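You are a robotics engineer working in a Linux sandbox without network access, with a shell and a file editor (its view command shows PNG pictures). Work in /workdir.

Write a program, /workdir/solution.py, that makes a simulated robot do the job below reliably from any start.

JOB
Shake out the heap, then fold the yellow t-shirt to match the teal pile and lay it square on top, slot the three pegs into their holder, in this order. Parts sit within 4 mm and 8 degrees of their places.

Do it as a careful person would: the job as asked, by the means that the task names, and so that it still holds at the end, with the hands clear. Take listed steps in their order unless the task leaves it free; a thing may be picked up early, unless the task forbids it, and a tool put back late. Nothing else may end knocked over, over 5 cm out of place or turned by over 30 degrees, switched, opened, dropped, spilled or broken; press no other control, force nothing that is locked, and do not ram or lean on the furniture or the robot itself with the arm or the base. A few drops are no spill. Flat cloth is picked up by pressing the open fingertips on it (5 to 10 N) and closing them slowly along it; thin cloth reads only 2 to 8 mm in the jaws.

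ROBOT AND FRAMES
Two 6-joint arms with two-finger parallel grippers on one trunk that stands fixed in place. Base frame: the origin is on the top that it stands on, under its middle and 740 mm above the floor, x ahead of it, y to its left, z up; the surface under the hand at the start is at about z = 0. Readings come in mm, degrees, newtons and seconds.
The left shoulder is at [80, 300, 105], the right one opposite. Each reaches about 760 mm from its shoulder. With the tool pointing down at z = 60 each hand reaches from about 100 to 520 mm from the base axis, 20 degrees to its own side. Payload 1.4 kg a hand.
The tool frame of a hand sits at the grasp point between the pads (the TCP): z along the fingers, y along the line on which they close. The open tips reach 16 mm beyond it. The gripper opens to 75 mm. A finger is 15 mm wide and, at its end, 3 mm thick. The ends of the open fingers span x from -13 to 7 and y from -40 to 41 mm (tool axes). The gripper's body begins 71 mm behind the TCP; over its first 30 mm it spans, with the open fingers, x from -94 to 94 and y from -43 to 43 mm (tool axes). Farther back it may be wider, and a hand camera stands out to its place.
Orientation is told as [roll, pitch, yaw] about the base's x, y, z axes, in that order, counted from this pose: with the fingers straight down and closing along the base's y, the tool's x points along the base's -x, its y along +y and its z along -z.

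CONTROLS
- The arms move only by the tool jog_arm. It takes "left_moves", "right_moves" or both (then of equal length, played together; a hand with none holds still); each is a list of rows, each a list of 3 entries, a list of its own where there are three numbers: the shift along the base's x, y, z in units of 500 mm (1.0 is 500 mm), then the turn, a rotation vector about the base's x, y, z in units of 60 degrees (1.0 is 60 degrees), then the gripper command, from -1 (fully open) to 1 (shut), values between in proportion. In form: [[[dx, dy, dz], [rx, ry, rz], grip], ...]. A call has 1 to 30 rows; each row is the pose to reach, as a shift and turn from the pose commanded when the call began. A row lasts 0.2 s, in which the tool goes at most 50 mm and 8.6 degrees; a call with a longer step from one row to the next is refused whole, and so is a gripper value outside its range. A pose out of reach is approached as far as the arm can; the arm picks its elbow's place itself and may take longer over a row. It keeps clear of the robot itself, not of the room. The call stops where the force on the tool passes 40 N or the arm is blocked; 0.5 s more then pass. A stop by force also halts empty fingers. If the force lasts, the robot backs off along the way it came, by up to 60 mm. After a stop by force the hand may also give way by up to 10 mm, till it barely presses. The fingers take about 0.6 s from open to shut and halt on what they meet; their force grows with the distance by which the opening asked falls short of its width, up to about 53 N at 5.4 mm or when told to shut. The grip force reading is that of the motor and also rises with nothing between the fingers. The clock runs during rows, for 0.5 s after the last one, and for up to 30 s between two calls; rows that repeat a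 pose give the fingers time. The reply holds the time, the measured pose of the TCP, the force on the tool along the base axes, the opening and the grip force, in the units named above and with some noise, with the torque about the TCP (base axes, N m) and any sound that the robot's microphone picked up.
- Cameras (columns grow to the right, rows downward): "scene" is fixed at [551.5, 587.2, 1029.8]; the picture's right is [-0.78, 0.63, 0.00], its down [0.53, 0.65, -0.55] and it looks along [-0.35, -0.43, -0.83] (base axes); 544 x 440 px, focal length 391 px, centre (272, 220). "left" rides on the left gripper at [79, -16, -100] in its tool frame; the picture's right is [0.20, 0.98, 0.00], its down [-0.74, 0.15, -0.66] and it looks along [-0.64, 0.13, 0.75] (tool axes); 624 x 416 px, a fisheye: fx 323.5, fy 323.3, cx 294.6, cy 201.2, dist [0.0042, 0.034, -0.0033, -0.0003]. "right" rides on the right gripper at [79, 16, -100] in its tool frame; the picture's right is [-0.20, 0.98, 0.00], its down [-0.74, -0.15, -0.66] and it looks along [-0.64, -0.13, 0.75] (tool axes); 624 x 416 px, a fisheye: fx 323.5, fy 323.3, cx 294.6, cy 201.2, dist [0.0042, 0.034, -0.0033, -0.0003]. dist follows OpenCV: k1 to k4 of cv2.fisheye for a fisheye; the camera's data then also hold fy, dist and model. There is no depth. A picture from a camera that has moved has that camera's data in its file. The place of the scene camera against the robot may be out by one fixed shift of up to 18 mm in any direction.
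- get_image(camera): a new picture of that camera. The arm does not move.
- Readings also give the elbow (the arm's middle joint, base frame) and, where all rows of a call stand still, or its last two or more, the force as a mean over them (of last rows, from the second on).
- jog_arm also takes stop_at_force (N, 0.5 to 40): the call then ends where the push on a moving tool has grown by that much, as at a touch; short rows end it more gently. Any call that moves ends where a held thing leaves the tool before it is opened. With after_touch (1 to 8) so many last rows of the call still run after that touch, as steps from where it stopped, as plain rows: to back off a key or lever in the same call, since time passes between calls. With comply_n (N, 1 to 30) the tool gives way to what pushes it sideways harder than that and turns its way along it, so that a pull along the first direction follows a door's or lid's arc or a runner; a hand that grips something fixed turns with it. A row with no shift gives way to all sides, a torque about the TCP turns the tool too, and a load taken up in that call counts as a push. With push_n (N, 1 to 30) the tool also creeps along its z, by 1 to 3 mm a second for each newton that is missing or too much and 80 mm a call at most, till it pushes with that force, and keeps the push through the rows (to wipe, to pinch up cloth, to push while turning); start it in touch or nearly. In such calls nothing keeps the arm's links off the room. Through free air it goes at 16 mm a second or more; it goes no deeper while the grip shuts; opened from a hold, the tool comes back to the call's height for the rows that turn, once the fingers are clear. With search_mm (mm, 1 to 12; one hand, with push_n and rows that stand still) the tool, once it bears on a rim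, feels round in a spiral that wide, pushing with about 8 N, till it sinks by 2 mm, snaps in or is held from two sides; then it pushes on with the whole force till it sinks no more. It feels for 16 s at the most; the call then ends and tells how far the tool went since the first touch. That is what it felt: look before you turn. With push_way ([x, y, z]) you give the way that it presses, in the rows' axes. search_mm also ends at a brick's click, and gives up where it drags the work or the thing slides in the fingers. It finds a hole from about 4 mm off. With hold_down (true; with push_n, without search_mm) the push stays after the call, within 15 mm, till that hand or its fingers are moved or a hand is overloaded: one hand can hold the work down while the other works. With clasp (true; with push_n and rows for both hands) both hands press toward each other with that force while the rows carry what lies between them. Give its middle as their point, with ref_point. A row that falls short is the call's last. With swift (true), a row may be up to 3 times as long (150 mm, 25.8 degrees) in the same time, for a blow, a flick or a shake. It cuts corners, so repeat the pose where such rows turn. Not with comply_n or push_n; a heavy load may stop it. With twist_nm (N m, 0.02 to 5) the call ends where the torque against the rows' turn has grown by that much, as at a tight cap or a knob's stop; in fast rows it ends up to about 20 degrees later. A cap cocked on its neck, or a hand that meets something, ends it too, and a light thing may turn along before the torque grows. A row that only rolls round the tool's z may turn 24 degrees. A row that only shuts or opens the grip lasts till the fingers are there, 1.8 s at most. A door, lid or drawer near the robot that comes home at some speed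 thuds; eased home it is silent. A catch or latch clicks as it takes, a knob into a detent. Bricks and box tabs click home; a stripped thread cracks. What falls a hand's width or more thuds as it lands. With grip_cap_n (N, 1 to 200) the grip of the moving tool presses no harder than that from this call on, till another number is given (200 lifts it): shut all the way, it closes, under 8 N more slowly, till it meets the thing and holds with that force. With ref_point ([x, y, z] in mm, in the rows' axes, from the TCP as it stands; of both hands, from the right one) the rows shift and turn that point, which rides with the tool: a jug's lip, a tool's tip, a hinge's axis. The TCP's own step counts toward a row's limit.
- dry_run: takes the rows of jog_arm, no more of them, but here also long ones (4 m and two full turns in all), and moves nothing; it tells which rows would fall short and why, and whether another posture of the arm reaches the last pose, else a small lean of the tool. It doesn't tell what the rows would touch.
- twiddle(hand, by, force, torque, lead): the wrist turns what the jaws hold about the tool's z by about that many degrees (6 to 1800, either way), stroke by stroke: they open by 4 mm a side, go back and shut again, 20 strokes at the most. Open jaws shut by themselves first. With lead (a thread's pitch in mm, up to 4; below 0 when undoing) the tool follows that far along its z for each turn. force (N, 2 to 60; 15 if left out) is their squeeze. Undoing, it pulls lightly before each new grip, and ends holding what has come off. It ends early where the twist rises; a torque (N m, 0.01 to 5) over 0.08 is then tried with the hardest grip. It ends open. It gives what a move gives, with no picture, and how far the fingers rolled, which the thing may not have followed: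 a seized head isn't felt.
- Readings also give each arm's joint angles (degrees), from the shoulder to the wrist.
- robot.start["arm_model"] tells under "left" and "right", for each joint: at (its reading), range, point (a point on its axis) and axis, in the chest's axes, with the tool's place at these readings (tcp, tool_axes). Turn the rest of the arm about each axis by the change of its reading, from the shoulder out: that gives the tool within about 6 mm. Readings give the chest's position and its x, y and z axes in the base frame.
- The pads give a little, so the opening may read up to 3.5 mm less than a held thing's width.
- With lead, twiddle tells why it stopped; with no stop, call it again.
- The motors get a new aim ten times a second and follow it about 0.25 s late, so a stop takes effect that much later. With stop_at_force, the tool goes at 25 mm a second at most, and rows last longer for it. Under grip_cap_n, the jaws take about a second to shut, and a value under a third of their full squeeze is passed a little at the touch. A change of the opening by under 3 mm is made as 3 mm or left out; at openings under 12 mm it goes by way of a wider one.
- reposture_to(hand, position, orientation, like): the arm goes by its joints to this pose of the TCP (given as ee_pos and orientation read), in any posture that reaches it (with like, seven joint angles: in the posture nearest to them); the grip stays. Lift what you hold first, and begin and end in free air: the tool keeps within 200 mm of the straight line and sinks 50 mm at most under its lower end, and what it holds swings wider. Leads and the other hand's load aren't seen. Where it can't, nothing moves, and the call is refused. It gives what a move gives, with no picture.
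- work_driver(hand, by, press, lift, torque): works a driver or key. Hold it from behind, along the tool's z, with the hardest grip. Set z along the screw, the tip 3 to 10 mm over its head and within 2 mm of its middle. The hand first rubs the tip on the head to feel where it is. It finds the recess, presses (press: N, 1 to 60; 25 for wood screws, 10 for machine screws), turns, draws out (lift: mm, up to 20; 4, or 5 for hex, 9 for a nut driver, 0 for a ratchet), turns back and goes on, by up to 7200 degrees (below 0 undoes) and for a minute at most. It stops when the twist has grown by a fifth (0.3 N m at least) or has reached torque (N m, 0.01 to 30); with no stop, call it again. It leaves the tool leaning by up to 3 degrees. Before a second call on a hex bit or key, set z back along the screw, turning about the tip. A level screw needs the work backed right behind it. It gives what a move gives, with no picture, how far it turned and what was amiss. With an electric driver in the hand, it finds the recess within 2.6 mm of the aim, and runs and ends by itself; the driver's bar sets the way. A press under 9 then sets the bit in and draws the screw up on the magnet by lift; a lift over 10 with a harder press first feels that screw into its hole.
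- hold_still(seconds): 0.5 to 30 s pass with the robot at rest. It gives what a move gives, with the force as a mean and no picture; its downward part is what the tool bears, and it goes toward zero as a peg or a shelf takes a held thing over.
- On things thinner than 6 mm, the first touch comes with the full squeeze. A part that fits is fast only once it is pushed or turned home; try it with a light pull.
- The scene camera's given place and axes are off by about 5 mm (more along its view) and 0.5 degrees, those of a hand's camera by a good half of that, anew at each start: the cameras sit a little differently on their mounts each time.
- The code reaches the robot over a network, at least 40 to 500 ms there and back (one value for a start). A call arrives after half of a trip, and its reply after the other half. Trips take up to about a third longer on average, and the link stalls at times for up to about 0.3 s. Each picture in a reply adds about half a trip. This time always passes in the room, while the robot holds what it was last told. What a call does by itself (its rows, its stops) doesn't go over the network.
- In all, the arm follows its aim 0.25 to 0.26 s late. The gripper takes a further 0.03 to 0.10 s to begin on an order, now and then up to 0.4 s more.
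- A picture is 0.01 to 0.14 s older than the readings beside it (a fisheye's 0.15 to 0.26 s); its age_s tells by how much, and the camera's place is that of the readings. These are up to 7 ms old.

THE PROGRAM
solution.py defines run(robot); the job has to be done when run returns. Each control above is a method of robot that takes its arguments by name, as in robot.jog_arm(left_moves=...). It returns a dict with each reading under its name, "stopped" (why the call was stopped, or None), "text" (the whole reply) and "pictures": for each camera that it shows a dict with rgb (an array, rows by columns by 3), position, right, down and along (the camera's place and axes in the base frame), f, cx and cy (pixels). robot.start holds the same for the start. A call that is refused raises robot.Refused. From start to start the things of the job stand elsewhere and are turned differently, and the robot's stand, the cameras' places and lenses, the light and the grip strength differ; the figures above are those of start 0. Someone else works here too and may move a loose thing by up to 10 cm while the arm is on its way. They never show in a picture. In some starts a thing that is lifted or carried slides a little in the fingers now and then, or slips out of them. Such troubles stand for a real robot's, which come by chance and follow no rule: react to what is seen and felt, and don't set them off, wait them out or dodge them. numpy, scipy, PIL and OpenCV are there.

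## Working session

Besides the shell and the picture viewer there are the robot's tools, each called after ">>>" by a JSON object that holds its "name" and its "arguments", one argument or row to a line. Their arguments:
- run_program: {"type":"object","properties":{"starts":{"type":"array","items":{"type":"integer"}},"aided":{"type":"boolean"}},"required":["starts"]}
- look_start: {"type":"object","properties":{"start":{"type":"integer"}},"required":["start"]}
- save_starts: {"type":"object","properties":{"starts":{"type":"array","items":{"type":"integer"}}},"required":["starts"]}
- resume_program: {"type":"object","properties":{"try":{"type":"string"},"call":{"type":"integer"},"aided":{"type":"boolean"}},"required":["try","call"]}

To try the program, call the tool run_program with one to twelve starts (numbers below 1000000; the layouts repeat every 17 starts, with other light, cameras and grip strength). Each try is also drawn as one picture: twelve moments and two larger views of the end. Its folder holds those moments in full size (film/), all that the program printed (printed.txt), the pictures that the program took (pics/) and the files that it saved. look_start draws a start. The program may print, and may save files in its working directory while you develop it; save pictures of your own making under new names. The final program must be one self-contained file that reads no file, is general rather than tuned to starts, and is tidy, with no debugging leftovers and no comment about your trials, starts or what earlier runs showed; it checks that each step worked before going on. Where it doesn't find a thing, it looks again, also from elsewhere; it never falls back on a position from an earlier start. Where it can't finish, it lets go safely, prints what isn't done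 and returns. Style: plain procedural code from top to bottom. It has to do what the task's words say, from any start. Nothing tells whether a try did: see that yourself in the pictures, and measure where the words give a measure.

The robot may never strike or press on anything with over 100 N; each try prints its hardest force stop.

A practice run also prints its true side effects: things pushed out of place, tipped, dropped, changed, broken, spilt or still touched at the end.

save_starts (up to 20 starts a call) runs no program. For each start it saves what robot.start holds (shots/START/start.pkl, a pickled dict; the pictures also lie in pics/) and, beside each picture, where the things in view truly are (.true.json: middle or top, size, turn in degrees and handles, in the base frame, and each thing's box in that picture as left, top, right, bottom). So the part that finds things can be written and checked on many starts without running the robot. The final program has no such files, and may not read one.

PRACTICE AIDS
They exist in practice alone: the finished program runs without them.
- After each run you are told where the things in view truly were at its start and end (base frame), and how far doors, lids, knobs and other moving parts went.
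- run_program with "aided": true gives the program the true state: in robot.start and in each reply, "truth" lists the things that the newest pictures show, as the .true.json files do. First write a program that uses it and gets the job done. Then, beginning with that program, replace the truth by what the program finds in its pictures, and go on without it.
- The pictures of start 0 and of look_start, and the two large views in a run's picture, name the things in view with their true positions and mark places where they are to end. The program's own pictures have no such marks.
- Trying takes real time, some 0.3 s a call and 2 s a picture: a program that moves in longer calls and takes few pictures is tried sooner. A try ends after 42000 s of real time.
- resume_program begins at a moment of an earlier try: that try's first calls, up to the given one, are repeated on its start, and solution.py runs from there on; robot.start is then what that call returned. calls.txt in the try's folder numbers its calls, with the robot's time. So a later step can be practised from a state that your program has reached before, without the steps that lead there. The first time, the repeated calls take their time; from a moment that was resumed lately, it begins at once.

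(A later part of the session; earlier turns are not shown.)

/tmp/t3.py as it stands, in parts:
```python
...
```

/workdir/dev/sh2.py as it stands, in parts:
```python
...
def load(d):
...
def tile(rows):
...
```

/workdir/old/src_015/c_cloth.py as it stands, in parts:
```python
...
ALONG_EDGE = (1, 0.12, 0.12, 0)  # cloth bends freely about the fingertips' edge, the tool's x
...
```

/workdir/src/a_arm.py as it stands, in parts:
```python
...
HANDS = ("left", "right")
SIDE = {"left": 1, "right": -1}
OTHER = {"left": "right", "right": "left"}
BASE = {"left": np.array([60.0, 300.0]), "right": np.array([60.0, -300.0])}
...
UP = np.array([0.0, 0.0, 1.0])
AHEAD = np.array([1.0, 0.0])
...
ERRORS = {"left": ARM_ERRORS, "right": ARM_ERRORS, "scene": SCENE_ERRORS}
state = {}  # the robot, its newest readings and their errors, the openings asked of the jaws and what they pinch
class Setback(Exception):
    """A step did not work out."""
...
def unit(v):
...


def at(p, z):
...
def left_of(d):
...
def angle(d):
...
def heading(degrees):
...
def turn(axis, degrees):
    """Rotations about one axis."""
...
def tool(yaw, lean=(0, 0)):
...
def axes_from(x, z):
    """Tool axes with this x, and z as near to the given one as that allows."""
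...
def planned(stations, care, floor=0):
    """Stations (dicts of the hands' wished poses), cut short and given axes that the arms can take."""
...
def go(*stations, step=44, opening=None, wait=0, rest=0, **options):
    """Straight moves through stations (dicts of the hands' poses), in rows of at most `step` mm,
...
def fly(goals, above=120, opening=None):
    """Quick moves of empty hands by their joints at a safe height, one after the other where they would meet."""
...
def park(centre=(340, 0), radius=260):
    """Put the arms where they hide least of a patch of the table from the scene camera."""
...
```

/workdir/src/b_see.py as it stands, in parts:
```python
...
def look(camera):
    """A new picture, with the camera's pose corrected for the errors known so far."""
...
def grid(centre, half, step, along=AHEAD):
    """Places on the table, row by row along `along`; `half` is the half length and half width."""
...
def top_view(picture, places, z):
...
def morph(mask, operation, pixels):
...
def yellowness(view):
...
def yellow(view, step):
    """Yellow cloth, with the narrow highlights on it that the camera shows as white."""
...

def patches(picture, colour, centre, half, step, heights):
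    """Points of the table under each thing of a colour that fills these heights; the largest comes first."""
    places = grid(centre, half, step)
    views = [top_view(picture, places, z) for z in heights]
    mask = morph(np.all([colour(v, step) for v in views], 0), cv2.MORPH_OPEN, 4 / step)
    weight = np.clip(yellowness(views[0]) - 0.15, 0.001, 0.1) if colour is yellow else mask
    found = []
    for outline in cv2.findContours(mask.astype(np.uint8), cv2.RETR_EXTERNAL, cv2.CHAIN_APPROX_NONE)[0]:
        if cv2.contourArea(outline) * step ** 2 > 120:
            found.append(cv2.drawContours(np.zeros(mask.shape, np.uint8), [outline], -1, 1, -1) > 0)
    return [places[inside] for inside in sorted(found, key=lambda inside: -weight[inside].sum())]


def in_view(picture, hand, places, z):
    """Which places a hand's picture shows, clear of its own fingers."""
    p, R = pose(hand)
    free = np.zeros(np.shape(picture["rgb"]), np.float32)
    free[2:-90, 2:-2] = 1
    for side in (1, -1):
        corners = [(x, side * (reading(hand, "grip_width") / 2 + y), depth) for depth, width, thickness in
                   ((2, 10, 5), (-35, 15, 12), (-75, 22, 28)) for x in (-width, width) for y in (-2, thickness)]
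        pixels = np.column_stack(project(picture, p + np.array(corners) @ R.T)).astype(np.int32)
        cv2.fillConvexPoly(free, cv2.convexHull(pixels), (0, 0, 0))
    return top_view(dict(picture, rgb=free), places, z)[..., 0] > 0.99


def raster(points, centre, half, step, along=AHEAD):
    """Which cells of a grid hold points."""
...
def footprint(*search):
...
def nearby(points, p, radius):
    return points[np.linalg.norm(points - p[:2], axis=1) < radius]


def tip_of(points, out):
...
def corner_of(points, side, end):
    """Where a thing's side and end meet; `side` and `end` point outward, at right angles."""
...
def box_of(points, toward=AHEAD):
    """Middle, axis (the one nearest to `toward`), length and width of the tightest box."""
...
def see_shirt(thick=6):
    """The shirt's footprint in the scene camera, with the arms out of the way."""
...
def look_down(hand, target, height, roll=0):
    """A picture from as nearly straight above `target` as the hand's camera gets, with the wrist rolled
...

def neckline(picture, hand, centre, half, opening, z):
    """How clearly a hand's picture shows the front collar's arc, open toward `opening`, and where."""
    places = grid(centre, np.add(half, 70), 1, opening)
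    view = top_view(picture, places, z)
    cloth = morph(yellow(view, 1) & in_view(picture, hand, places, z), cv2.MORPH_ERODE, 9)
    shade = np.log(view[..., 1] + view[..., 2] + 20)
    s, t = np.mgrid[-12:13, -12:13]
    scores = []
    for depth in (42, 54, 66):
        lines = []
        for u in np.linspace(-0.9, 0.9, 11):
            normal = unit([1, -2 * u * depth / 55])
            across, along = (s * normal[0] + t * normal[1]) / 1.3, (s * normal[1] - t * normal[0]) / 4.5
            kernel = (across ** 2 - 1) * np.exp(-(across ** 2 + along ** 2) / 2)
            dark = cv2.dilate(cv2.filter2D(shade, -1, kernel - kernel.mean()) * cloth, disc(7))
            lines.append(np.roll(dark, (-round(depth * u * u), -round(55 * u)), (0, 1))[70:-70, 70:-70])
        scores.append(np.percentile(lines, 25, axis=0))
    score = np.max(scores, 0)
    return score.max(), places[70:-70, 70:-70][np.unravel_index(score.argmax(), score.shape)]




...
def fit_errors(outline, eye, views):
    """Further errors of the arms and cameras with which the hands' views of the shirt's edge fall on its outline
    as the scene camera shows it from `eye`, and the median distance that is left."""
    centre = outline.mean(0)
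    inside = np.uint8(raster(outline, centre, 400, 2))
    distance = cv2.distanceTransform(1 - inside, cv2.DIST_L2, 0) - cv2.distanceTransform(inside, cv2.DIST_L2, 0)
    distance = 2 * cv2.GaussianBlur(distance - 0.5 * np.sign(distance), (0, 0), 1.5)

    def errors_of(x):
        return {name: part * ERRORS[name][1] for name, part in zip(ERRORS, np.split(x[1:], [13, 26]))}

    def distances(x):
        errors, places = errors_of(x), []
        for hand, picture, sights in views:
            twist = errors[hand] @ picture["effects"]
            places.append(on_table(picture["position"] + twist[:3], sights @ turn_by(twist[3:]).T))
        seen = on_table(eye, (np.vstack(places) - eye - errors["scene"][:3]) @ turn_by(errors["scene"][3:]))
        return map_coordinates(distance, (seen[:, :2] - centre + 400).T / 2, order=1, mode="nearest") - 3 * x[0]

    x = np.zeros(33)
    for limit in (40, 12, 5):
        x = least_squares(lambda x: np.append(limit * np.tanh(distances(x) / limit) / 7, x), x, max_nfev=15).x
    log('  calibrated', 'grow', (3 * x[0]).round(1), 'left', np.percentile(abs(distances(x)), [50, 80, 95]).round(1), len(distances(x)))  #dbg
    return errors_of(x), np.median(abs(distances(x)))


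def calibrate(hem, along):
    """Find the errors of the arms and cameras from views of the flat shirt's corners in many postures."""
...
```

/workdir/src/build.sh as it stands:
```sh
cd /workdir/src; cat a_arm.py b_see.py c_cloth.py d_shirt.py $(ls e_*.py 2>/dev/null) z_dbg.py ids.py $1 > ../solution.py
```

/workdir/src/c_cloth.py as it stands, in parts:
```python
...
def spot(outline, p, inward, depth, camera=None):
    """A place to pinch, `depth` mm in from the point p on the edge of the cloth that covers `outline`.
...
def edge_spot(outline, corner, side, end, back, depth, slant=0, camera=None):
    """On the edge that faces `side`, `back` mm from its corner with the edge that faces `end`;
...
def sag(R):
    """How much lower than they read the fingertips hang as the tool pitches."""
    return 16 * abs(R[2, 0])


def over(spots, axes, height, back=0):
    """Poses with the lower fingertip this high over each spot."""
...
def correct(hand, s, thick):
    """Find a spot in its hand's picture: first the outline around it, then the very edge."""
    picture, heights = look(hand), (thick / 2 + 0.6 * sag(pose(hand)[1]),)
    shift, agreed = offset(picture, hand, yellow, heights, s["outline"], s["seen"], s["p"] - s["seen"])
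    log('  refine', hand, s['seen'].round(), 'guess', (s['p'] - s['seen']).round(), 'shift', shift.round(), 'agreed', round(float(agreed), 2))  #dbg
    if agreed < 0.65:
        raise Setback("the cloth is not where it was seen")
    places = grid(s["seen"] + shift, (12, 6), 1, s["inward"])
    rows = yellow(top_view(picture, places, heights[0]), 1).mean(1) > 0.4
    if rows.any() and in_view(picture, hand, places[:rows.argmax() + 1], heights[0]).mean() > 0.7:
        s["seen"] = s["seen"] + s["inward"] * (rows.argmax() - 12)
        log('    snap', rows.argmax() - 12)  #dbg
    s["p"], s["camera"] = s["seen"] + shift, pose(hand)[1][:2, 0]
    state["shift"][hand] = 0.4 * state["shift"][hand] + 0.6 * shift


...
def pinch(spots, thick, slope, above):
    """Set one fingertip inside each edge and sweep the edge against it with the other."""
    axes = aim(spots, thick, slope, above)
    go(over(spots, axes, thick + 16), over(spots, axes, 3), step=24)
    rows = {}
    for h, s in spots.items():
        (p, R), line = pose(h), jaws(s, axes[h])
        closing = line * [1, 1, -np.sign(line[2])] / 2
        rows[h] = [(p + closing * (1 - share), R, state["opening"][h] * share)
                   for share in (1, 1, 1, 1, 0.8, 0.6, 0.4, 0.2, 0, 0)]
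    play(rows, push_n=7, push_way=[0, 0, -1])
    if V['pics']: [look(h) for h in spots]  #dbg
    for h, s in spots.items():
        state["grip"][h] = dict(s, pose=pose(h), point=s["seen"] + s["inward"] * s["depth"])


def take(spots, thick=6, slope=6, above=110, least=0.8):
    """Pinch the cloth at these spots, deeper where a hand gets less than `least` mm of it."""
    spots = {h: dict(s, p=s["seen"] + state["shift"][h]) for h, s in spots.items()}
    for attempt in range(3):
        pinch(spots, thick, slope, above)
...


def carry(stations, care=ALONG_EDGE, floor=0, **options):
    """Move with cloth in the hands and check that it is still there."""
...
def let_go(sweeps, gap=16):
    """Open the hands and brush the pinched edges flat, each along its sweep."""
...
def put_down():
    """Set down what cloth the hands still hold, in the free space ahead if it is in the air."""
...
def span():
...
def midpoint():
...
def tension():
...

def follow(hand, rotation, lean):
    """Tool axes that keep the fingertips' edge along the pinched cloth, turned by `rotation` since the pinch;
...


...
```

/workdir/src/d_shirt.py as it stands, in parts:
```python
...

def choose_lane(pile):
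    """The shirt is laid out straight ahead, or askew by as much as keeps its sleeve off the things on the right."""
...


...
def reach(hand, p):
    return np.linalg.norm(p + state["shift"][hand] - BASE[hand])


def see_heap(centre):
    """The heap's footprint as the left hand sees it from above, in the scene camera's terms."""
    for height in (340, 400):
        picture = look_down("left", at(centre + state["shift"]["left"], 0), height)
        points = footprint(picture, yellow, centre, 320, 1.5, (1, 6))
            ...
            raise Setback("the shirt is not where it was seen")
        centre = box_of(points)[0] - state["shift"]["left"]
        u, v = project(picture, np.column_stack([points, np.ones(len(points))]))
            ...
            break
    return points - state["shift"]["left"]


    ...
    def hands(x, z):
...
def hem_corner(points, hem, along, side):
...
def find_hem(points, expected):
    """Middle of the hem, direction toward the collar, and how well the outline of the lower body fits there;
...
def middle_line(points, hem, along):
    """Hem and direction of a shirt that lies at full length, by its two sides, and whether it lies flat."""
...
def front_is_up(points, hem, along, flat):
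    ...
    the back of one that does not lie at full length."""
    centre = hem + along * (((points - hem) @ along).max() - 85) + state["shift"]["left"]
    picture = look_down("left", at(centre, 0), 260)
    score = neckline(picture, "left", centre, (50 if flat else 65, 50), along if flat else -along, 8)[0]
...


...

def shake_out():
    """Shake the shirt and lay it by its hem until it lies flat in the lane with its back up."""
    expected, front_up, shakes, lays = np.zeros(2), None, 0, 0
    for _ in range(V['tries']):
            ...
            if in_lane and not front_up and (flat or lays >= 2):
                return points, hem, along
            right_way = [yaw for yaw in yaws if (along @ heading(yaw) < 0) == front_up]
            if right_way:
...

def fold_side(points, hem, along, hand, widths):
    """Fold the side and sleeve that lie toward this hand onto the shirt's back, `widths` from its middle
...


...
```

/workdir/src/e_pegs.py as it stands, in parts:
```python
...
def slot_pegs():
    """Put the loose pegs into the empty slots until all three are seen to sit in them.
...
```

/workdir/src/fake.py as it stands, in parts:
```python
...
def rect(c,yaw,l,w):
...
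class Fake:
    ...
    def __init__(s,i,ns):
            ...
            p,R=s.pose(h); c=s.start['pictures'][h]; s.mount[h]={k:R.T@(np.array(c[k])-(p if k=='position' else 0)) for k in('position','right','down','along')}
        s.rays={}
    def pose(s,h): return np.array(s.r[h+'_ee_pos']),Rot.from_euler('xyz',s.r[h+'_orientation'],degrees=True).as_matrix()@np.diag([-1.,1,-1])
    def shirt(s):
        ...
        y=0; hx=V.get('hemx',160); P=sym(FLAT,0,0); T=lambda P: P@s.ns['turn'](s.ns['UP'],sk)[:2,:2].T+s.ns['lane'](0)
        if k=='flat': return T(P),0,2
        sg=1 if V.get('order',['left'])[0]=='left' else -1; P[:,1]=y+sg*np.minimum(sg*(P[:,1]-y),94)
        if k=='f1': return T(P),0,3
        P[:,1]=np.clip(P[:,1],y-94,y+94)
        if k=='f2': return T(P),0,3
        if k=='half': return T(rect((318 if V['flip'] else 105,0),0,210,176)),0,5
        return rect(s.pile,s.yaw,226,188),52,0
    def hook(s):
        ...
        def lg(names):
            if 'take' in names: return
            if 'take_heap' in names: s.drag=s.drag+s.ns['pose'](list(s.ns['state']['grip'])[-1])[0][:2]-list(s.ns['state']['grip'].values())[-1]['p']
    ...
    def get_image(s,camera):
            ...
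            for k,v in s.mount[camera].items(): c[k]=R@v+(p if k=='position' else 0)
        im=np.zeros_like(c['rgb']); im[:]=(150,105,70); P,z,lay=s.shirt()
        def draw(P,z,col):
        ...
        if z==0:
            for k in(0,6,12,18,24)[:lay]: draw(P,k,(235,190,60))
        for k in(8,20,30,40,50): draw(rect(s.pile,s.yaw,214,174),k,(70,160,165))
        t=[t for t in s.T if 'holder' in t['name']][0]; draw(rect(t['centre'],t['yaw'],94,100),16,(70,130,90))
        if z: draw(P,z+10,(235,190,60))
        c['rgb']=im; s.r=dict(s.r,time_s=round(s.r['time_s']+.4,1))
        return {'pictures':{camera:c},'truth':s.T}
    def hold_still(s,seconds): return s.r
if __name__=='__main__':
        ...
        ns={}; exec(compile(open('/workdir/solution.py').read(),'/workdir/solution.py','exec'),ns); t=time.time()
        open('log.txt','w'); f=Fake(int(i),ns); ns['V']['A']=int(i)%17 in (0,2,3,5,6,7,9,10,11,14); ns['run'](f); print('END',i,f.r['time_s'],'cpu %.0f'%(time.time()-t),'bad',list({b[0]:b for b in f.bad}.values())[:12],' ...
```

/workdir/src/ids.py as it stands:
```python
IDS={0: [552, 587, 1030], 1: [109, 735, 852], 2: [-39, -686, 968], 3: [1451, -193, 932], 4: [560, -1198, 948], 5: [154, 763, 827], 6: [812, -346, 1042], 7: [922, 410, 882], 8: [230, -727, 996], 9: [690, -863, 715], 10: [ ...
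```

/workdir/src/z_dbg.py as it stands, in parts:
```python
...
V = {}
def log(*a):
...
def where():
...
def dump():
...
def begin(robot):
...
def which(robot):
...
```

```bash
cd /workdir; cat > /tmp/t4.py <<'E'
exec(open('/tmp/t3.py').read().split('for s in')[0])
ims=[]
for s in [15,6,2,8]:
    L=load('runs/021_start%d'%s); i=[k for k,e in enumerate(L) if e[0].startswith('fold_sides')][0]
    j=[k for k,e in enumerate(L[:i]) if e[1]=='scene'][-1]; state['errors']={n:u for n,(u,_) in ERRORS.items()}
    row=[]
    for t,c,r,p in L[j:j+2]:
        state['readings']=r; rb.p=p; pic=look(c); G=grid((370,0),(260,300),1.5); v=top_view(pic,G,4); m=yellow(v,1.5)
        im=np.clip(v,0,255).astype(np.uint8)[:,:,::-1].copy(); im[morph(m,cv2.MORPH_GRADIENT,3)&m]=(255,0,0); row.append(np.ascontiguousarray(im[::-1,::-1]))
        y=yellowness(v); print(s,c,'width',m[100].sum()*1.5,'profile',(y[100,m[100].argmax()-5:m[100].argmax()+9]*100).round().astype(int))
    ims.append(row)
cv2.imwrite('/tmp/a.jpg',tile([ims[0]+ims[1],ims[2]+ims[3]]))
E
python /tmp/t4.py
```

```text
15 scene width 328.5 profile [-2 -1  2  5  9 14 19 23 26 28 29 30 30 30]
15 left width 306.0 profile [-2 -2 -2 -1  4 13 21 25 27 27 28 29 29 29]
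6 scene width 319.5 profile [ 0  0  2  5  9 14 18 22 26 31 32 33 33 33]
6 left width 295.5 profile [ 0  0  0  2  5 12 21 26 30 31 32 31 29 23]
2 scene width 318.0 profile [-3 -1  2  6  9 12 15 17 19 20 20 21 22 23]
2 left width 330.0 profile [-5 -4 -3  1  8 16 20 23 24 25 26 27 28 27]
8 scene width 331.5 profile [-5 -3 -2  2  6 11 17 22 26 30 32 33 34 34]
8 left width 304.5 profile [-5 -5 -4 -3  3 12 20 24 25 26 27 27 27 27]
```

View /tmp/a.jpg

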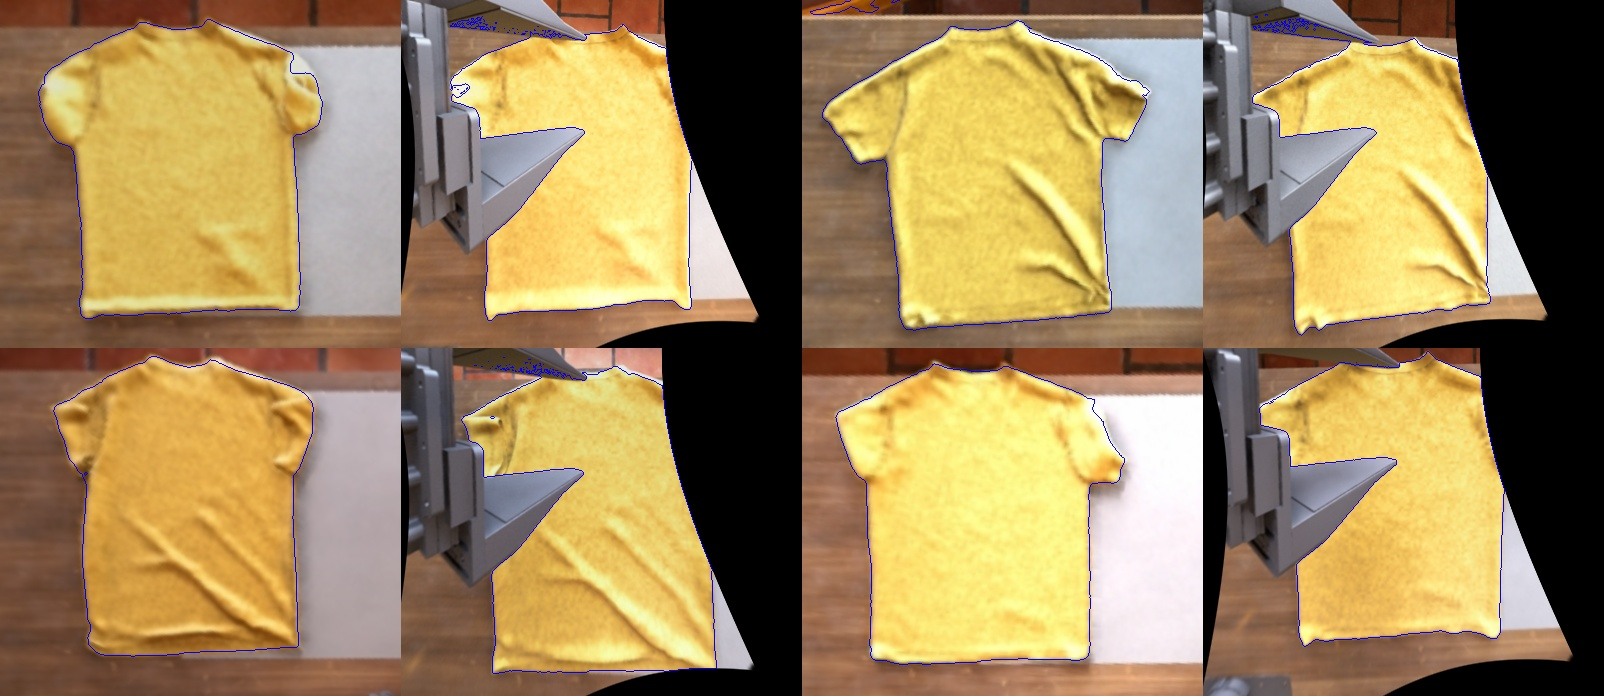

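```bash
cd /workdir; sed -i 's/distance = 2 \* cv2.GaussianBlur(distance - 0.5 \* np.sign(distance), (0, 0), 1.5)/distance = 2 * cv2.GaussianBlur(np.float64(distance - 0.5 * np.sign(distance)), (0, 0), 1.5)/' src/b_see.py; python /tmp/t3.py; python dev/calfit.py | sed -n 2,16p | cut -c1-130
```

```text
  calibrated grow -1.5 left [1.5 3.2 7.7] 171
1 [('left', 101), ('left', 44), ('right', 26)] 0.1s L [-0.3  0.3  0.2 -0.3  0.1 -2.8] R [ 1.  -0.1 -0.4 -2.9  1.2  0.2] [-4.5  0.1 -5.8  0.2  0.3 -0.2]
  calibrated grow -1.3 left [ 1.3  2.9 10.4] 157
13 [('left', 85), ('left', 43), ('right', 29)] 0.1s L [ 0.4  0.1  0.  -0.9 -0.5  0.5] R [-0.9  0.  -0.1 -0.8 -0.9 -0.9] [-4.1  3.5 -0.6 -0.   0.1  0.1]
  calibrated grow 0.7 left [ 2.4  9.4 37.6] 136
16 [('left', 90), ('left', 44), ('right', 2)] 0.1s L [-0.8 -0.1 -0.   1.1  0.   1.9] R [0. 0. 0. 0. 0. 0.] [-2.3 -2.1  4.2 -0.1  0.   0.2]
  calibrated grow -3.1 left [ 2.2  4.5 31.5] 168
15 [('left', 95), ('left', 57), ('right', 16)] 0.1s L [ 0.2  0.1 -0.  -1.7 -1.6 -1.7] R [ 0.2 -0.  -0.1 -0.9  0.3 -0.1] [ 2.4 -1.  -4.2 -0.4  0.1 -0.2]
  calibrated grow -2.8 left [ 1.4  3.8 47.2] 134
8 [('left', 101), ('left', 30), ('right', 3)] 0.1s L [ 0.6  0.   0.2  1.1 -1.4  0.3] R [-0.6 -0.1 -0.1 -0.5 -0.6 -0.4] [ 8.5 -7.5 -6.4 -0.5 -0.1 -0.5]
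  calibrated grow 2.6 left [ 1.2  2.6 10.6] 166
2 [('left', 80), ('left', 42), ('right', 44)] 0.1s L [ 0.2 -0.2 -0.2 -1.   0.9 -0.1] R [-0.2  0.  -0.1 -1.  -0.8 -2.7] [-3.3 -7.8 -1.1 -0.1  0.1 -0.1]
  calibrated grow -1.8 left [1.3 2.6 4.5] 190
6 [('left', 116), ('left', 45), ('right', 29)] 0.1s L [ 1.  -0.3 -0.3 -1.2 -3.1 -2.2] R [ 0.7 -0.2 -0.5 -2.5 -0.  -0.6] [-5.6 -3.9 -2.7 -0.1  0.1  0. ]
  calibrated grow -1.0 left [1.3 2.4 3.7] 155
0 [('left', 96), ('left', 40), ('right', 19)] 0.1s L [ 0.  -0.1 -0.1 -0.4 -1.7 -1.2] R [-0.   0.   0.1  0.2 -0.   0.2] [-5.7  9.2 -6.9  0.4  0.  -0.2]
  calibrated grow -3.8 left [ 1.1  3.5 21.2] 151
12 [('left', 95), ('left', 36), ('right', 20)] 0.1s L [ 0.3 -0.2 -0.   0.9 -0.8  1.4] R [ 0.5  0.   0.  -0.   0.5 -0.2] [-4.6  1.5 -5.9 -0.1 -0.1  0.1]
  calibrated grow -0.2 left [ 2.3  7.5 16. ] 135
3 [('left', 72), ('left', 48), ('right', 15)] 0.1s L [-0.3 -0.1 -0.1 -0.4  0.9  2.2] R [-0.5 -0.1 -0.2 -0.2 -0.7 -1. ] [ 0.6  3.3  0.9 -0.1 -0.2 -0.3]
  calibrated grow -2.6 left [ 2.   9.5 56.4] 86
5 [('left', 45), ('right', 38), ('left', 3)] 0.1s L [ 0.2 -0.1 -0.1  1.3 -0.7  0.4] R [-0.5 -0.  -0.  -0.  -0.5 -0.7] [-4.  -0.5 -6.5  0.3  0.2 -0. ]
 k [ 0.    0.01 -0.41  1.03  0.93 -1.9 ] 
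 b [ 0.   -0.12  1.28  0.02 -0.13  0.1 ] 
 g [ 0.26  0.23  0.58  1.17 -0.32  0.43] [ 0.14  0.13  0.71  0.72 -0.37 -0.28]
1 scene [ 7.5  3.   3.9 -0.  -0.3 -0.7] L [ 0.1 -0.2 -0.  -0.3  1.2 -3.6] R [ 0.5  0.  -0.1 -2.1  0.6 -1.7] ksL [ 0.01 -0.   -0.05
4 scene [ 7.4 26.8  3.7  0.2 -0.9  1.3] L [-1.8 -0.5 -0.1 -2.5 -1.6 -1.5] R [-2.8  0.4 -0.6  2.9  2.2 -0.3] ksL [0.05 0.   0.06] k
8 scene [-13.    0.2   4.6   0.4   0.2  -1.6] L [ 2.2 -0.1  0.9  3.8 -1.5  1.3] R [ 1.2 -0.5  0.8 -1.4  1.7  0. ] ksL [ 0.01 -0.  
13 scene [15.7 12.7 -8.6 -0.4 -0.5  0.8] L [-1.5 -0.4  0.5 -1.2  0.2  0.1] R [-0.5  0.3 -0.2  2.5 -2.5 -0.9] ksL [-0.02  0.   -0.1
15 scene [-13.5  -3.8  12.4   0.1   0.   -0.6] L [ 1.7  0.3  0.2 -0.3 -2.2 -1.4] R [-0.  -0.6  0.3 -1.5  0.9  0.6] ksL [-0.07  0. 
16 scene [ 9.   2.5 10.1 -0.3  0.  -0.4] L [0.  0.  0.3 0.7 1.  4.1] R [-0.5  0.2 -0.3  1.1  0.8  3.9] ksL [ 0.   -0.    0.04] ksR
12 scene [  1.6 -17.5  13.   -0.1   0.1  -1. ] L [ 0.9 -0.4  0.1  1.7 -0.2  1.4] R [ 1.1 -0.4  0.7 -1.7  0.7  1. ] ksL [-0.01  0. 
2 scene [ 7.9 12.6  0.2 -0.2 -0.3  0.3] L [-1.3 -0.1 -0.2 -0.8  2.3 -0.1] R [ 0.4  0.9 -0.2  0.3 -1.7 -1.6] ksL [-0.04  0.   -0.05
3 scene [ 9.1  1.7  7.1  0.3 -0.   0.5] L [-1.7  0.9 -1.2  0.   1.9  1.7] R [-0.9 -0.5  0.8  2.  -1.   0.7] ksL [-0.03 -0.02 -0.22
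5 scene [ 8.9 -3.8  8.2 -0.  -0.3 -0.2] L [0.7 0.2 0.3 1.1 0.9 1.4] R [ 0.9  0.3 -0.4 -0.1  0.3 -1.1] ksL [0.02 0.01 0.2 ] ksR [0.
0 scene [ 4.8 -9.6 12.  -0.2  0.2  0.5] L [-0.4 -0.2  0.3 -0.7  0.  -1.4] R [-0.3  0.5 -0.8  1.7 -0.6  1.1] ksL [ 0.01 -0.    0.02
6 scene [ 5.3 -3.8  5.1 -0.2  0.3 -0.7] L [ 1.2  0.4 -0.7 -0.8 -2.2 -1.9] R [ 1.1 -0.5  0.3 -3.3 -1.5 -1.8] ksL [ 0.06 -0.01 -0.02
```

```bash
cd /workdir; python - <<'E'
b=open('src/b_see.py').read()
old=b[b.index('def patches('):b.index('def in_view(')]
b=b.replace(old,'''def pieces(mask, places, weight=1.0):
    """The places of each connected part of a mask, holes included; the weightiest comes first."""
    step = np.linalg.norm(places[0, 1] - places[0, 0])
    mask, weight, found = morph(mask, cv2.MORPH_OPEN, 4 / step), np.broadcast_to(weight, mask.shape), []
    for outline in cv2.findContours(mask.astype(np.uint8), cv2.RETR_EXTERNAL, cv2.CHAIN_APPROX_NONE)[0]:
        if cv2.contourArea(outline) * step ** 2 > 120:
            found.append(cv2.drawContours(np.zeros(mask.shape, np.uint8), [outline], -1, 1, -1) > 0)
    return [places[inside] for inside in sorted(found, key=lambda inside: -weight[inside].sum())]


def patches(picture, colour, centre, half, step, heights):
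    """Points of the table under each thing of a colour that fills these heights; the largest comes first."""
    places = grid(centre, half, step)
    views = [top_view(picture, places, z) for z in heights]
    weight = np.clip(yellowness(views[0]) - 0.15, 0.001, 0.1) if colour is yellow else 1.0
    return pieces(np.all([colour(view, step) for view in views], 0), places, weight)


''')
b=b.replace('''def neckline(''','''def sharpened(points, colour, hand, z):
    """A footprint from the scene camera, corrected wherever a hand's camera sees it from above; and that picture."""
    centre = box_of(points)[0]
    picture, places = look_down(hand, at(centre, z), 330), grid(centre, 280, 2)
    rough = raster(points, centre, 280, 2)
    close = colour(top_view(picture, places, z), 2) & morph(rough, cv2.MORPH_DILATE, 41)
    found = pieces(np.where(in_view(picture, hand, places, z), close, rough), places)
    if not found or len(found[0]) < 0.7 * len(points):
        raise Setback("the cloth is not where it was seen")
    return found[0], picture


def neckline(''')
open('src/b_see.py','w').write(b)

c=open('src/c_cloth.py').read()
c=c.replace('''    """How much lower than they read the fingertips hang as the tool pitches."""
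    return 16 * abs(R[2, 0])''','''    """How much lower than their middle the fingertips' corners are as the tool pitches."""
    return 10 * abs(R[2, 0])''')
c=c.replace('''    picture, heights = look(hand), (thick / 2 + 0.6 * sag(pose(hand)[1]),)''','''    picture, heights = look(hand), (thick / 2,)''')
c=c.replace('''    state["shift"][hand] = 0.4 * state["shift"][hand] + 0.6 * shift
''','')
c=c.replace('''dict(s, p=s["seen"] + state["shift"][h])''','''dict(s, p=s["seen"])''')
c=c.replace('''    go(over(spots, axes, thick + 16), over(spots, axes, 3), step=24)''','''    go(over(spots, axes, thick + 16), over(spots, axes, 2), step=24)''')
old=c[c.index('def follow('):]
c=c.replace(old,'''def follow(hand, rotation, lean=(0, 0)):
    """Tool axes that keep the fingertips' edge along the pinched cloth, turned by `rotation` since the pinch,
    and lean as near to the given way as that allows."""
    grip = state["grip"][hand]
    edge = at(left_of(grip["inward"]), 0)
    return axes_from(rotation @ edge * np.sign(edge @ grip["pose"][1][:, 0]), tool(0, lean)[:, 2])


def leaning(hand):
    z = pose(hand)[1][:, 2]
    return unit(z[:2]) * np.degrees(np.arccos(-z[2]))


def pair(centre, z, yaw):
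    """Both hands as far apart as they pinched, about a centre, and turned with the cloth to face `yaw`."""
    left, right = [state["grip"][h]["pose"][0] for h in HANDS]
    line, half = at(left_of(heading(yaw)), 0), np.linalg.norm(left - right) / 2 + 2
    swing = turn(UP, angle(line) - angle(left - right))
    return {h: (at(centre, z) + SIDE[h] * half * line, follow(h, swing)) for h in HANDS}


def fold(goals, out, rise, lean, brush, sweep=180):
    """Turn the held cloth over, like a page, and let go of it at each hand's goal; `out` points from the fold
    toward the hands. These roll with the cloth and end with their tips leaning toward it by `lean` degrees."""
    hinge = at(left_of(out), 0)
    inward = {h: (turn(hinge, 180) @ at(state["grip"][h]["inward"], 0))[:2] for h in goals}
    stations = [{} for _ in range(10)]
    for h, goal in goals.items():
        start = pose(h)[0]
        height = rise * np.linalg.norm(goal - start) / 2 + V['lift']
        log('  fold', h, 'start', start.round(), 'goal', goal.round())  #dbg
        for station, t in zip(stations, np.linspace(0.1, 1, 10)):
            share = (1 - np.cos(np.pi * t)) / 2 * V['round'] + t * (1 - V['round'])
            station[h] = (start + (goal - start) * share + UP * height * np.sin(np.pi * t),
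                          follow(h, turn(hinge, -sweep * t), leaning(h) * (1 - t) + inward[h] * lean * t))
    carry(stations, step=V['fstep'])
    let_go({h: -brush * inward[h] for h in goals})


''')
open('src/c_cloth.py','w').write(c)

d=open('src/d_shirt.py').read()
d=d.replace('np.linalg.norm(p + state["shift"][hand] - BASE[hand])','np.linalg.norm(p - BASE[hand])')
d=d.replace('''sees it from above, in the scene camera's terms."""''','''sees it from above."""''')
d=d.replace('at(centre + state["shift"]["left"], 0)','at(centre, 0)').replace('box_of(points)[0] - state["shift"]["left"]','box_of(points)[0]').replace('return points - state["shift"]["left"]','return points').replace(' - 85) + state["shift"]["left"]',' - 85)')
d=d.replace('''def shake_out():''','''def sleeve_tips(points, hem, along):
    s = (points - hem) @ along
    return {h: tip_of(points[(s > 265) & (s < 385)], SIDE[h] * left_of(along)) for h in HANDS}


def spread_sleeves(points, hem, along):
    """Lift both sleeves, pull them taut against each other and lay them down again."""
    outs = {h: SIDE[h] * left_of(along) for h in HANDS}
    take({h: spot(points, tip, -outs[h], V['rdepth'], -AHEAD) for h, tip in sleeve_tips(points, hem, along).items()}, 14)
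    starts = {h: pose(h)[0][:2] for h in HANDS}
    pull = np.clip(SLEEVES - V['rdepth'] - span() / 2, 10, V['rpull'])
    places = {h: starts[h] + outs[h] * pull + along * (CUFF - (starts[h] - hem) @ along) / 2 for h in HANDS}
    axes = {h: follow(h, np.eye(3), outs[h] * V['rlean']) for h in HANDS}
    go(*planned([{h: (at(p[h], V['rlift']), axes[h]) for h in HANDS} for p in (starts, places)], ALONG_EDGE), step=30)
    excess = max(0, np.linalg.norm(places["left"] - places["right"]) - span()) / 2
    log('  spread', 'pull', pull.round(), 'excess', round(excess), 'span', span().round(), 'tension', tension().round())  #dbg
    go({h: (at(pose(h)[0][:2] - outs[h] * excess, 9), pose(h)[1]) for h in HANDS}, step=24)
    let_go({h: outs[h] * V['rbrush'] for h in HANDS}, 20)


def shake_out():''')
d=d.replace("expected, front_up, shakes, lays = np.zeros(2), None, 0, 0","expected, front_up, shakes, lays, spreads = np.zeros(2), None, 0, 0, 0")
d=d.replace('''                return points, hem, along
            right_way''','''                sleeves = [abs((tip - hem) @ left_of(along)) for tip in sleeve_tips(points, hem, along).values()]
                log('  sleeves', np.round(sleeves))  #dbg
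                if min(sleeves) > SLEEVES - 14 or spreads >= V['spreads']:
                    return hem, along
                spreads += 1
                spread_sleeves(points, hem, along)
                continue
            right_way''')
d=d.replace('''def choose_lane(''','''SLEEVES, CUFF = 240, 325  # how far the spread sleeves end from the shirt's middle, and from its hem


def choose_lane(''')
old=d[d.index('def fold_side('):]
d=d.replace(old,'''def mirrored(hand, line, out, z):
    """Where the cloth in a hand comes to lie when it is folded about the line through a point."""
    p = pose(hand)[0][:2]
    return at(p - 2 * out * ((p - line) @ out), z)


def fold_side(points, hem, along, hand, widths):
    """Fold the side and sleeve that lie toward this hand onto the shirt's back, `widths` from its middle
    at the chest and at the hem. The other hand takes the hem's corner first and leans out of the way."""
    out, other = SIDE[hand] * left_of(along), OTHER[hand]
    park()
    take({other: edge_spot(points, hem_corner(points, hem, along, out), out, -along, V['sback'], V['hdepth'], V['sslant'], -AHEAD)})
    carry([{other: (pose(other)[0] + UP * 8, follow(other, np.eye(3), out * V['wait']))}])
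    take({hand: spot(points, sleeve_tips(points, hem, along)[hand], -out, V['sdepth'], -AHEAD)}, 10)
    goals = {hand: mirrored(hand, hem + out * (widths[0] + V['in_top']), out, V['send'][hand == V['order'][1]]),
             other: mirrored(other, hem + out * (widths[1] + V['in_hem']), out, V['hend'])}
    fold(goals, out, V['rise'], V['trail'], V['brush'])


def edges(points, hem, along, hand):
    """How far the side toward this hand lies from the shirt's middle, at the chest and at the hem."""
    s, t = (points - hem) @ along, SIDE[hand] * (points - hem) @ left_of(along)
    found = np.array([np.percentile(np.append(t[abs(s - level) < 35], 0), 99.5) for level in (325, 45)])
    log('  edges', hand, [round(np.percentile(np.append(t[abs(s - level) < 15], 0), 99.5)) for level in (20, 60, 130, 200, 270, 330, 385)])  #dbg
    return found


def fold_sides(hem, along, width):
    """Fold the shirt to a strip of this width that tapers toward the hem, so that the shoulders will cover that."""
    points = see_shirt()
    hem, along, _ = middle_line(points, *find_hem(points, along)[:2])
    widths = np.array([width, width - V['taper']]) / 2
    for hand in V['order']:
        fold_side(points, hem, along, hand, widths)
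        points = sharpened(see_shirt(14), yellow, "right", 8)[0]
        if abs(edges(points, hem, along, hand) - widths).max() > V['serr']:
            raise Setback("a side of the shirt did not fold over as it should")
    edges(points, hem, along, V['order'][0])  #dbg
    return points, along


def fold_in_half(points, along, length):
    """Lay the shoulders over the hem, so that the shirt becomes this long."""
    left, s = left_of(along), points @ along
    end = points[s > s.max() - 90]
    take({h: edge_spot(points, corner_of(end, SIDE[h] * left, along), SIDE[h] * left, along,
                       V['cback'], V['cdepth'], V['cslant'], -AHEAD) for h in HANDS}, 12, V['cslope'], least=V['cleast'])
    line = tip_of(points, along) - along * (length + V['loss'])
    sides = np.percentile(points[s < s.min() + 100] @ left, [1, 99])
    aside = V['centre'] * (sides.mean() - midpoint() @ left)
    log('  half', 'aside', aside.round(), 'span', span().round(), 'length', np.ptp(s).round())  #dbg
    goals = {h: mirrored(h, line, along, V['cend']) + at(left * (aside + SIDE[h] * V['ctaut']), 0) for h in HANDS}
    fold(goals, along, V['crise'], V['clean'], V['cbrush'], V['csweep'])
    points, picture = sharpened(see_shirt(30), yellow, "right", 16)
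    box = box_of(points, along)
    log('  packet', box[0].round(), angle(box[1]).round(1), box[2].round(), box[3].round(), 'fill', (4 * len(points) / box[2] / box[3]).round(2), 'neck', neckline(picture, 'right', box[0] - box[1] * 45, (35, 40), -box[1], 28))  #dbg
    return points, box


# ---------------------------------------------------------------- the pile

PILE_TOP = 50
LONGEST, SHORTEST = 782, 166  # how far from their axes the arms reach with the shirt hanging from them


def see_pile():
    """Middle, axis, length and width of the teal pile."""
    for radius in (200, 300):
        park((300, -400), radius)
        points = footprint(look("scene"), teal, (300, -400), 330, 2, (12, PILE_TOP))
        if len(points) > 6000:
            log('  pile scene', *[np.round(v, 2) for v in box_of(points)])  #dbg
            box = box_of(sharpened(points, teal, "right", PILE_TOP - 12)[0])
            log('  pile hand', box[0].round(), angle(box[1]).round(1), box[2].round(), box[3].round())  #dbg
            return box
    raise Setback("the teal pile is not in sight")


def within_reach(places):
    """The nearest places for both hands, as far apart as before, that the arms can take."""
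    x, y = (places["right"] - at(BASE["right"], 0))[:2]
    shift = np.array([max(0, np.sqrt(max(0, SHORTEST ** 2 - y ** 2)) - x), 0, 0])
    x, y, z = places["left"] + shift - at(BASE["left"], 105)
    longest = 20 + np.sqrt((LONGEST - 20) ** 2 - z ** 2)
    shift[1] = max(0, -y - np.sqrt(longest ** 2 - x ** 2))
    return {h: p + shift for h, p in places.items()}


def out_of_the_way(hand):
    fly({hand: (np.array([330, SIDE[hand] * 150, 150]), tool(0))}, 150)


def stack(points, packet):
    """Lift the folded shirt by its fold and draw it onto the pile, collar first.

    The left hand holds it from the side, so that it reaches the pile, and rolls with it.
    """
    middle, along, length, _ = packet
    left, end = left_of(along), points[(points - middle) @ along > length / 2 - 80]
    centre, axis = see_pile()[:2]
    take({"left": edge_spot(points, corner_of(end, left, along), left, along, *V['pleft'], -AHEAD)}, 26, V['pslope'][0], least=V['pleast'])
    sides = (along, -left) if V['pend_pinch'] else (-left, along)
    take({"right": edge_spot(points, corner_of(end, -left, along), *sides, *V['pright'], left if V['pend_pinch'] else -AHEAD)}, 26, V['pslope'][1], least=V['pleast'])
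    starts = {h: pose(h)[0][:2] for h in HANDS}
    ends = {h: centre + axis * ((p - middle) @ along + V['pout']) + left_of(axis) * ((p - middle) @ left + SIDE[h] * V['ptaut'])
            for h, p in starts.items()}
    hang = length / 2 + (midpoint() - middle) @ along
    top, drag = PILE_TOP + hang + V['pclear'], V['pdrag']
    log('  stack', {h: (starts[h].round(), ends[h].round()) for h in HANDS}, 'span', span().round(), 'hang', round(hang))  #dbg

    def station(share, shift, z, roll, lean=75):
        """A share of the way to the pile, with the held end tipped up by so many degrees."""
        places = within_reach({h: at(starts[h] + (ends[h] - starts[h]) * share + shift,
                                     z + V['psag'] * (h == "left") * share) for h in HANDS})
        swing = turn(UP, share * (angle(axis) - angle(along)))
        leans = {"left": -left * lean, "right": state["grip"]["right"]["inward"] * V['plean']}
        return {h: (places[h], follow(h, swing @ turn(at(left, 0), -roll * V['proll'][h == "right"]), leans[h])) for h in HANDS}

    lift = V['plift']
    carry([station(0, -along * 5, 50, 15, 40), station(0, -along * lift * .6, hang * 0.6, 55, 45), station(0, -along * lift, hang + 10, 85, 50),
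           station(0.1, -along * lift * .6, PILE_TOP + hang + 20, 90, 55), station(0.7, -axis * 60, PILE_TOP + hang + 20, 90),
           station(1, -axis * (hang + drag), PILE_TOP + hang + 20, 90)], step=V['pcarry'], rest=2)
    for c in ('scene', 'right'): look(c)  #dbg
    lay = [station(1, -axis * back * (hang + drag), PILE_TOP + z * hang, roll) for back, z, roll in V['ppath']]
    carry([station(1, -axis * (hang + drag), top, 90)] + lay + [station(1, 0, PILE_TOP + V['pend'], 0)], floor=PILE_TOP - 25, step=V['pstep'])
    for c in ('scene', *HANDS): look(c)  #dbg
    let_go({"left": -unit(pose("left")[1][:2, 2]) * V['pbrush']}, V['pgap'])
    if np.linalg.norm(pose("right")[0][:2] - ends["right"]) > 8:
        carry([{"right": (at(ends["right"], PILE_TOP + V['pend']), pose("right")[1])}], step=15)
    let_go({"right": -state["grip"]["right"]["inward"] * V['pbrush']}, V['pgap'])
    out_of_the_way("left")
    return centre, axis


def see_stack(centre, axis):
    park(centre, 200)
    points = footprint(look("scene"), yellow, centre, 300, 2, (PILE_TOP + 12,))
    points, picture = sharpened(points, yellow, "right", PILE_TOP + 14)
    s, t = (points - centre) @ axis, (points - centre) @ left_of(axis)
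    box = box_of(points, axis)
    log('  STACK', 'near/far', s.min().round(), s.max().round(), 'right/left', t.min().round(), t.max().round(), 'turn', (angle(box[1]) - angle(axis)).round(), box[2].round(), box[3].round(), 'fill', (4 * len(points) / box[2] / box[3]).round(2), 'neck', neckline(picture, 'right', centre - axis * 45, (35, 40), -axis, PILE_TOP + 26))  #dbg
''')
open('src/d_shirt.py','w').write(d)

f=open('src/fake.py').read()
f=f.replace("        s.rays={}\n","""        dice=np.random.default_rng(i); s.err={k:u+dice.normal(size=len(u))*sd for k,(u,sd) in ns['ERRORS'].items()}
""")
f=f.replace("        im=np.zeros_like(c['rgb']);","""        n=s.ns; read=dict(c); eye=np.array(c['position'],float); eff=np.eye(6)
        if camera!='scene': eff=np.vstack([n['twists'](camera,p+R@n['TIP'],R,eye),np.kron(np.eye(2),R.T)])
        tw=s.err[camera]@eff; c=dict(c,position=eye+tw[:3],**{k:n['turn_by'](tw[3:])@c[k] for k in('right','down','along')})
        im=np.zeros_like(c['rgb']);""")
f=f.replace("c['rgb']=im; s.r","c=dict(read,rgb=im); s.r")
f=f.replace("for k in(0,6,12,18,24)[:lay]","for k in(2,6,12,18,24)[:lay]")
f=f.replace("318 if V['flip'] else 105","80").replace("rect((80,0),0,210,176)","rect((80,0),0,220,178)")
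f=f.replace("draw(rect(s.pile,s.yaw,214,174),k","draw(rect(s.pile,s.yaw,225,185),k")
f=f.replace("if 'take' in names: return","if 'take' in names or 'spread_sleeves' in names: s.spread=1; return")
f=f.replace("if k=='flat': return T(P),0,2","""if k=='flat':
            if not hasattr(s,'spread'): P[:,1]=np.clip(P[:,1],-205,205)
            return T(P),0,2""")
f=f.replace("print('END',i,","f.report(); print('END',i,")
f=f.replace("    def hold_still(","""    def report(s):
        n=s.ns; tool=n['tool']; out=[]
        uses=[((490,220,3),tool(0)),((490,-20,12),tool(0,(10,-10))),((180,-140,3),tool(0)),((550,75,3),tool(-35,(20,-15))),((165,75,20),tool(-145,(15,-15))),((320,70,3),tool(0,(0,-35))),((345,-420,66),tool(10,(25,-70)))]
        for h in('left','right'):
            for p,R in uses:
                p=np.array(p,float)
                if h=='right':
                    M=np.diag([1,-1,1]); p=M@p; R=M@R@M
                    if p[1]>400: p,R=np.array([370,-560,66.]),tool(-90)
                out.append((s.err[h]-n['state']['errors'][h])[:7]@n['twists'](h,p,R,p)[:,:3])
        print('calibration errors',' '.join(str(o.round().astype(int)) for o in out)); s.out=np.array(out)
    def hold_still(""")
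open('src/fake.py','w').write(f)
E
cat > src/job23.py <<'E'
def job():
    pile = see_pile()
    choose_lane(pile[0])
    try:
        hem, along = shake_out()
        calibrate(hem, along)
        points, along = fold_sides(hem, along, V['width'])
        points, packet = fold_in_half(points, along, V['length'])
        see_stack(*stack(points, packet))
    except Setback as e:
        log('STOPPED', e); print('STOPPED', e); look('scene'); put_down(); park()
    if V['pegs']: slot_pegs()
def run(robot):
    begin(robot); V.update(VAR[which(robot)]); log(V)
    try: job()
    except Setback as e: log('STOPPED', e); print('STOPPED', e); look('scene')
    finally: dump()
DEF = dict(trace=0, pics=0, pegs=0, tries=6, hemx=152, order=('left', 'right'),
    views=((30, 110, 190, -70), (30, -110, 210, 70), (380, 110, 190, 70), (380, -110, 190, -70), (200, 0, 330, 0), (60, 0, 230, 0)),
    spreads=1, rdepth=20, rpull=35, rlean=30, rlift=45, rbrush=26,
    width=178, taper=16, sdepth=22, sback=30, hdepth=22, sslant=0, wait=35, in_top=7, in_hem=7, send=(14, 19), hend=15, rise=.75, lift=10, round=1, fstep=34, trail=40, brush=22, serr=70,
    length=220, cslant=35, cback=14, cdepth=27, cslope=12, cleast=2, crise=.75, cend=24, loss=6, clean=20, csweep=180, cbrush=28, ctaut=3, centre=.5,
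    pleft=(32, 24, 0), pend_pinch=1, pright=(26, 30, 0), pslope=(35, 12), proll=(1, 0), pleast=3, pout=0, ptaut=2, pclear=0, pdrag=15, psag=4, plean=10, pcarry=30, plift=50,
    ppath=((.82, .88, 80), (.52, .63, 60), (.22, .32, 30), (.05, .14, 8)), pend=17, pstep=26, pbrush=36, pgap=18,
    tpush=7, aside=6, bias=3, rub=16, ipush=4, prounds=7)
VAR = {i: dict(DEF) for i in IDS}
E
sh src/build.sh job23.py; python src/fake.py 1 0 2 2>&1 | cut -c1-400; grep -E "calibrated|errors|pile|packet|STACK|stack \{|edges|refine" /tmp/fk/log.txt | cut -c1-250
```

```text
calibration errors [0 0 0] [0 0 0] [0 0 0] [0 0 0] [ 0 -1  0] [0 0 0] [0 0 0] [-1  1  2] [0 0 2] [-1  0  2] [-1  0  2] [-1 -2 -1] [-2  1  2] [0 1 1]
END 1 282.9 cpu 15 bad [(108.4, 'left', [496.0, 75.0, 190.0], [-39.0, 48.0, 28.0, 91.0, 22.0, 80.0]), (113.0, 'left', [506.0, -58.0, 190.0], [-35.0, 57.0, 12.0, 76.0, -1.0, -60.0]), (134.5, 'right', [495.0, -77.0, 190.0], [39.0, 48.0, 29.0, 91.0, -22.0, -79.0]), (139.1, 'right', [506.0, 56.0, 190.0], [35.0, 57.0, 12.0, 77.0, 1.0, 60.0]), (275.3, 'left', [319.0, 146.0, 173.0], [-26.0, 16.0, 75.0, 8
calibration errors [0 1 0] [1 1 0] [1 0 0] [1 2 0] [ 0  0 -1] [0 2 0] [ 2  1 -1] [0 0 2] [0 0 2] [0 0 2] [0 0 2] [0 0 1] [0 0 1] [0 0 2]
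END 0 304.5 cpu 17 bad [(138.5, 'left', [425.0, 135.0, 188.0], [-36.0, 35.0, 48.0, 92.0, 19.0, 40.0]), (142.7, 'left', [488.0, 32.0, 189.0], [-28.0, 48.0, 23.0, 86.0, 1.0, -62.0]), (162.6, 'right', [412.0, 21.0, 189.0], [46.0, 52.0, 13.0, 96.0, -0.0, -46.0]), (167.0, 'right', [460.0, 138.0, 190.0], [43.0, 57.0, 14.0, 69.0, 3.0, 60.0])] gap [(246.9, 19, 72, 53), (280.7, 24, 82, 70)]
STOPPED the shirt does not come to lie flat
calibration errors [23 10 -1] [25  0  4] [ 18 -15   0] [25  4  9] [ 13 -19  11] [23  1 -2] [16 -3 22] [ -2 -12  -1] [  4 -12  -3] [ 9 -7 -2] [  2 -13  -3] [ 7 -7  0] [ 2 -8 -3] [-10  -5  -1]
END 2 197.9 cpu 13 bad [] gap [(83.3, 41, 43, 110), (174.8, 41, 43, 110)]
STOPPED the shirt does not come to lie flat
#1 see_pile.park.fly t 2.3 wall 0  ['']
  TRUTH pile [284.0, -519.0, 39.0] 90.0
  pile scene [ 276. -488.] [ 1. -0.] 232.0 192.0
#3 see_pile.sharpened.look_down t 4.6 wall 0  ['']
#4 see_pile.sharpened.look_down t 5.5 wall 0  ['']
  pile hand [ 298. -521.] 1.5 239.0 197.0
  TRUTH pile [284.0, -519.0, 39.0] 90.0
  refine left [240. 260.] guess [0. 0.] shift [25. 10.] agreed 0.98
  refine right [341.  52.] guess [0. 0.] shift [38. 32.] agreed 0.99
  refine left [240. 261.] guess [25. 10.] shift [22. 10.] agreed 0.98
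  refine right [339.  56.] guess [38. 32.] shift [40. 35.] agreed 0.99
  TRUTH pile [284.0, -519.0, 39.0] 90.0
  refine left [230. 195.] guess [0. 0.] shift [ -2. -45.] agreed 0.97
  refine right [ 230. -105.] guess [0. 0.] shift [  8. -30.] agreed 0.97
  refine left [230. 195.] guess [ -2. -45.] shift [-18. -45.] agreed 0.98
  refine right [ 228. -106.] guess [  8. -30.] shift [  8. -30.] agreed 0.98
  TRUTH pile [284.0, -519.0, 39.0] 90.0
  refine left [161.  68.] guess [0. 0.] shift [ -8. -18.] agreed 0.96
  refine right [451.  72.] guess [0. 0.] shift [ -5. -35.] agreed 0.98
  refine left [161.  65.] guess [ -8. -18.] shift [-12. -30.] agreed 0.98
  refine right [451.  70.] guess [ -5. -35.] shift [ -5. -35.] agreed 0.97
  TRUTH pile [284.0, -519.0, 39.0] 90.0
  refine left [498. 268.] guess [0. 0.] shift [-12. -45.] agreed 0.84
  refine right [140.  52.] guess [0. 0.] shift [5. 2.] agreed 0.99
  refine left [498. 268.] guess [-12. -45.] shift [-30. -80.] agreed 0.98
  refine right [139.  52.] guess [5. 2.] shift [5. 2.] agreed 0.99
  refine left [497. 267.] guess [-30. -80.] shift [-35. -75.] agreed 0.96
  refine right [139.  52.] guess [5. 2.] shift [5. 2.] agreed 0.99
  TRUTH pile [284.0, -519.0, 39.0] 90.0
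  refine left [230. 195.] guess [0. 0.] shift [ -2. -45.] agreed 0.97
  refine right [ 230. -105.] guess [0. 0.] shift [  8. -30.] agreed 0.97
  refine left [230. 195.] guess [ -2. -45.] shift [-18. -45.] agreed 0.98
  refine right [ 228. -106.] guess [  8. -30.] shift [  8. -30.] agreed 0.98
  TRUTH pile [284.0, -519.0, 39.0] 90.0
  refine left [161.  68.] guess [0. 0.] shift [ -8. -18.] agreed 0.96
  refine right [451.  72.] guess [0. 0.] shift [ -5. -35.] agreed 0.98
  refine left [161.  65.] guess [ -8. -18.] shift [-12. -30.] agreed 0.98
  refine right [451.  70.] guess [ -5. -35.] shift [ -5. -35.] agreed 0.97
  TRUTH pile [284.0, -519.0, 39.0] 90.0
```

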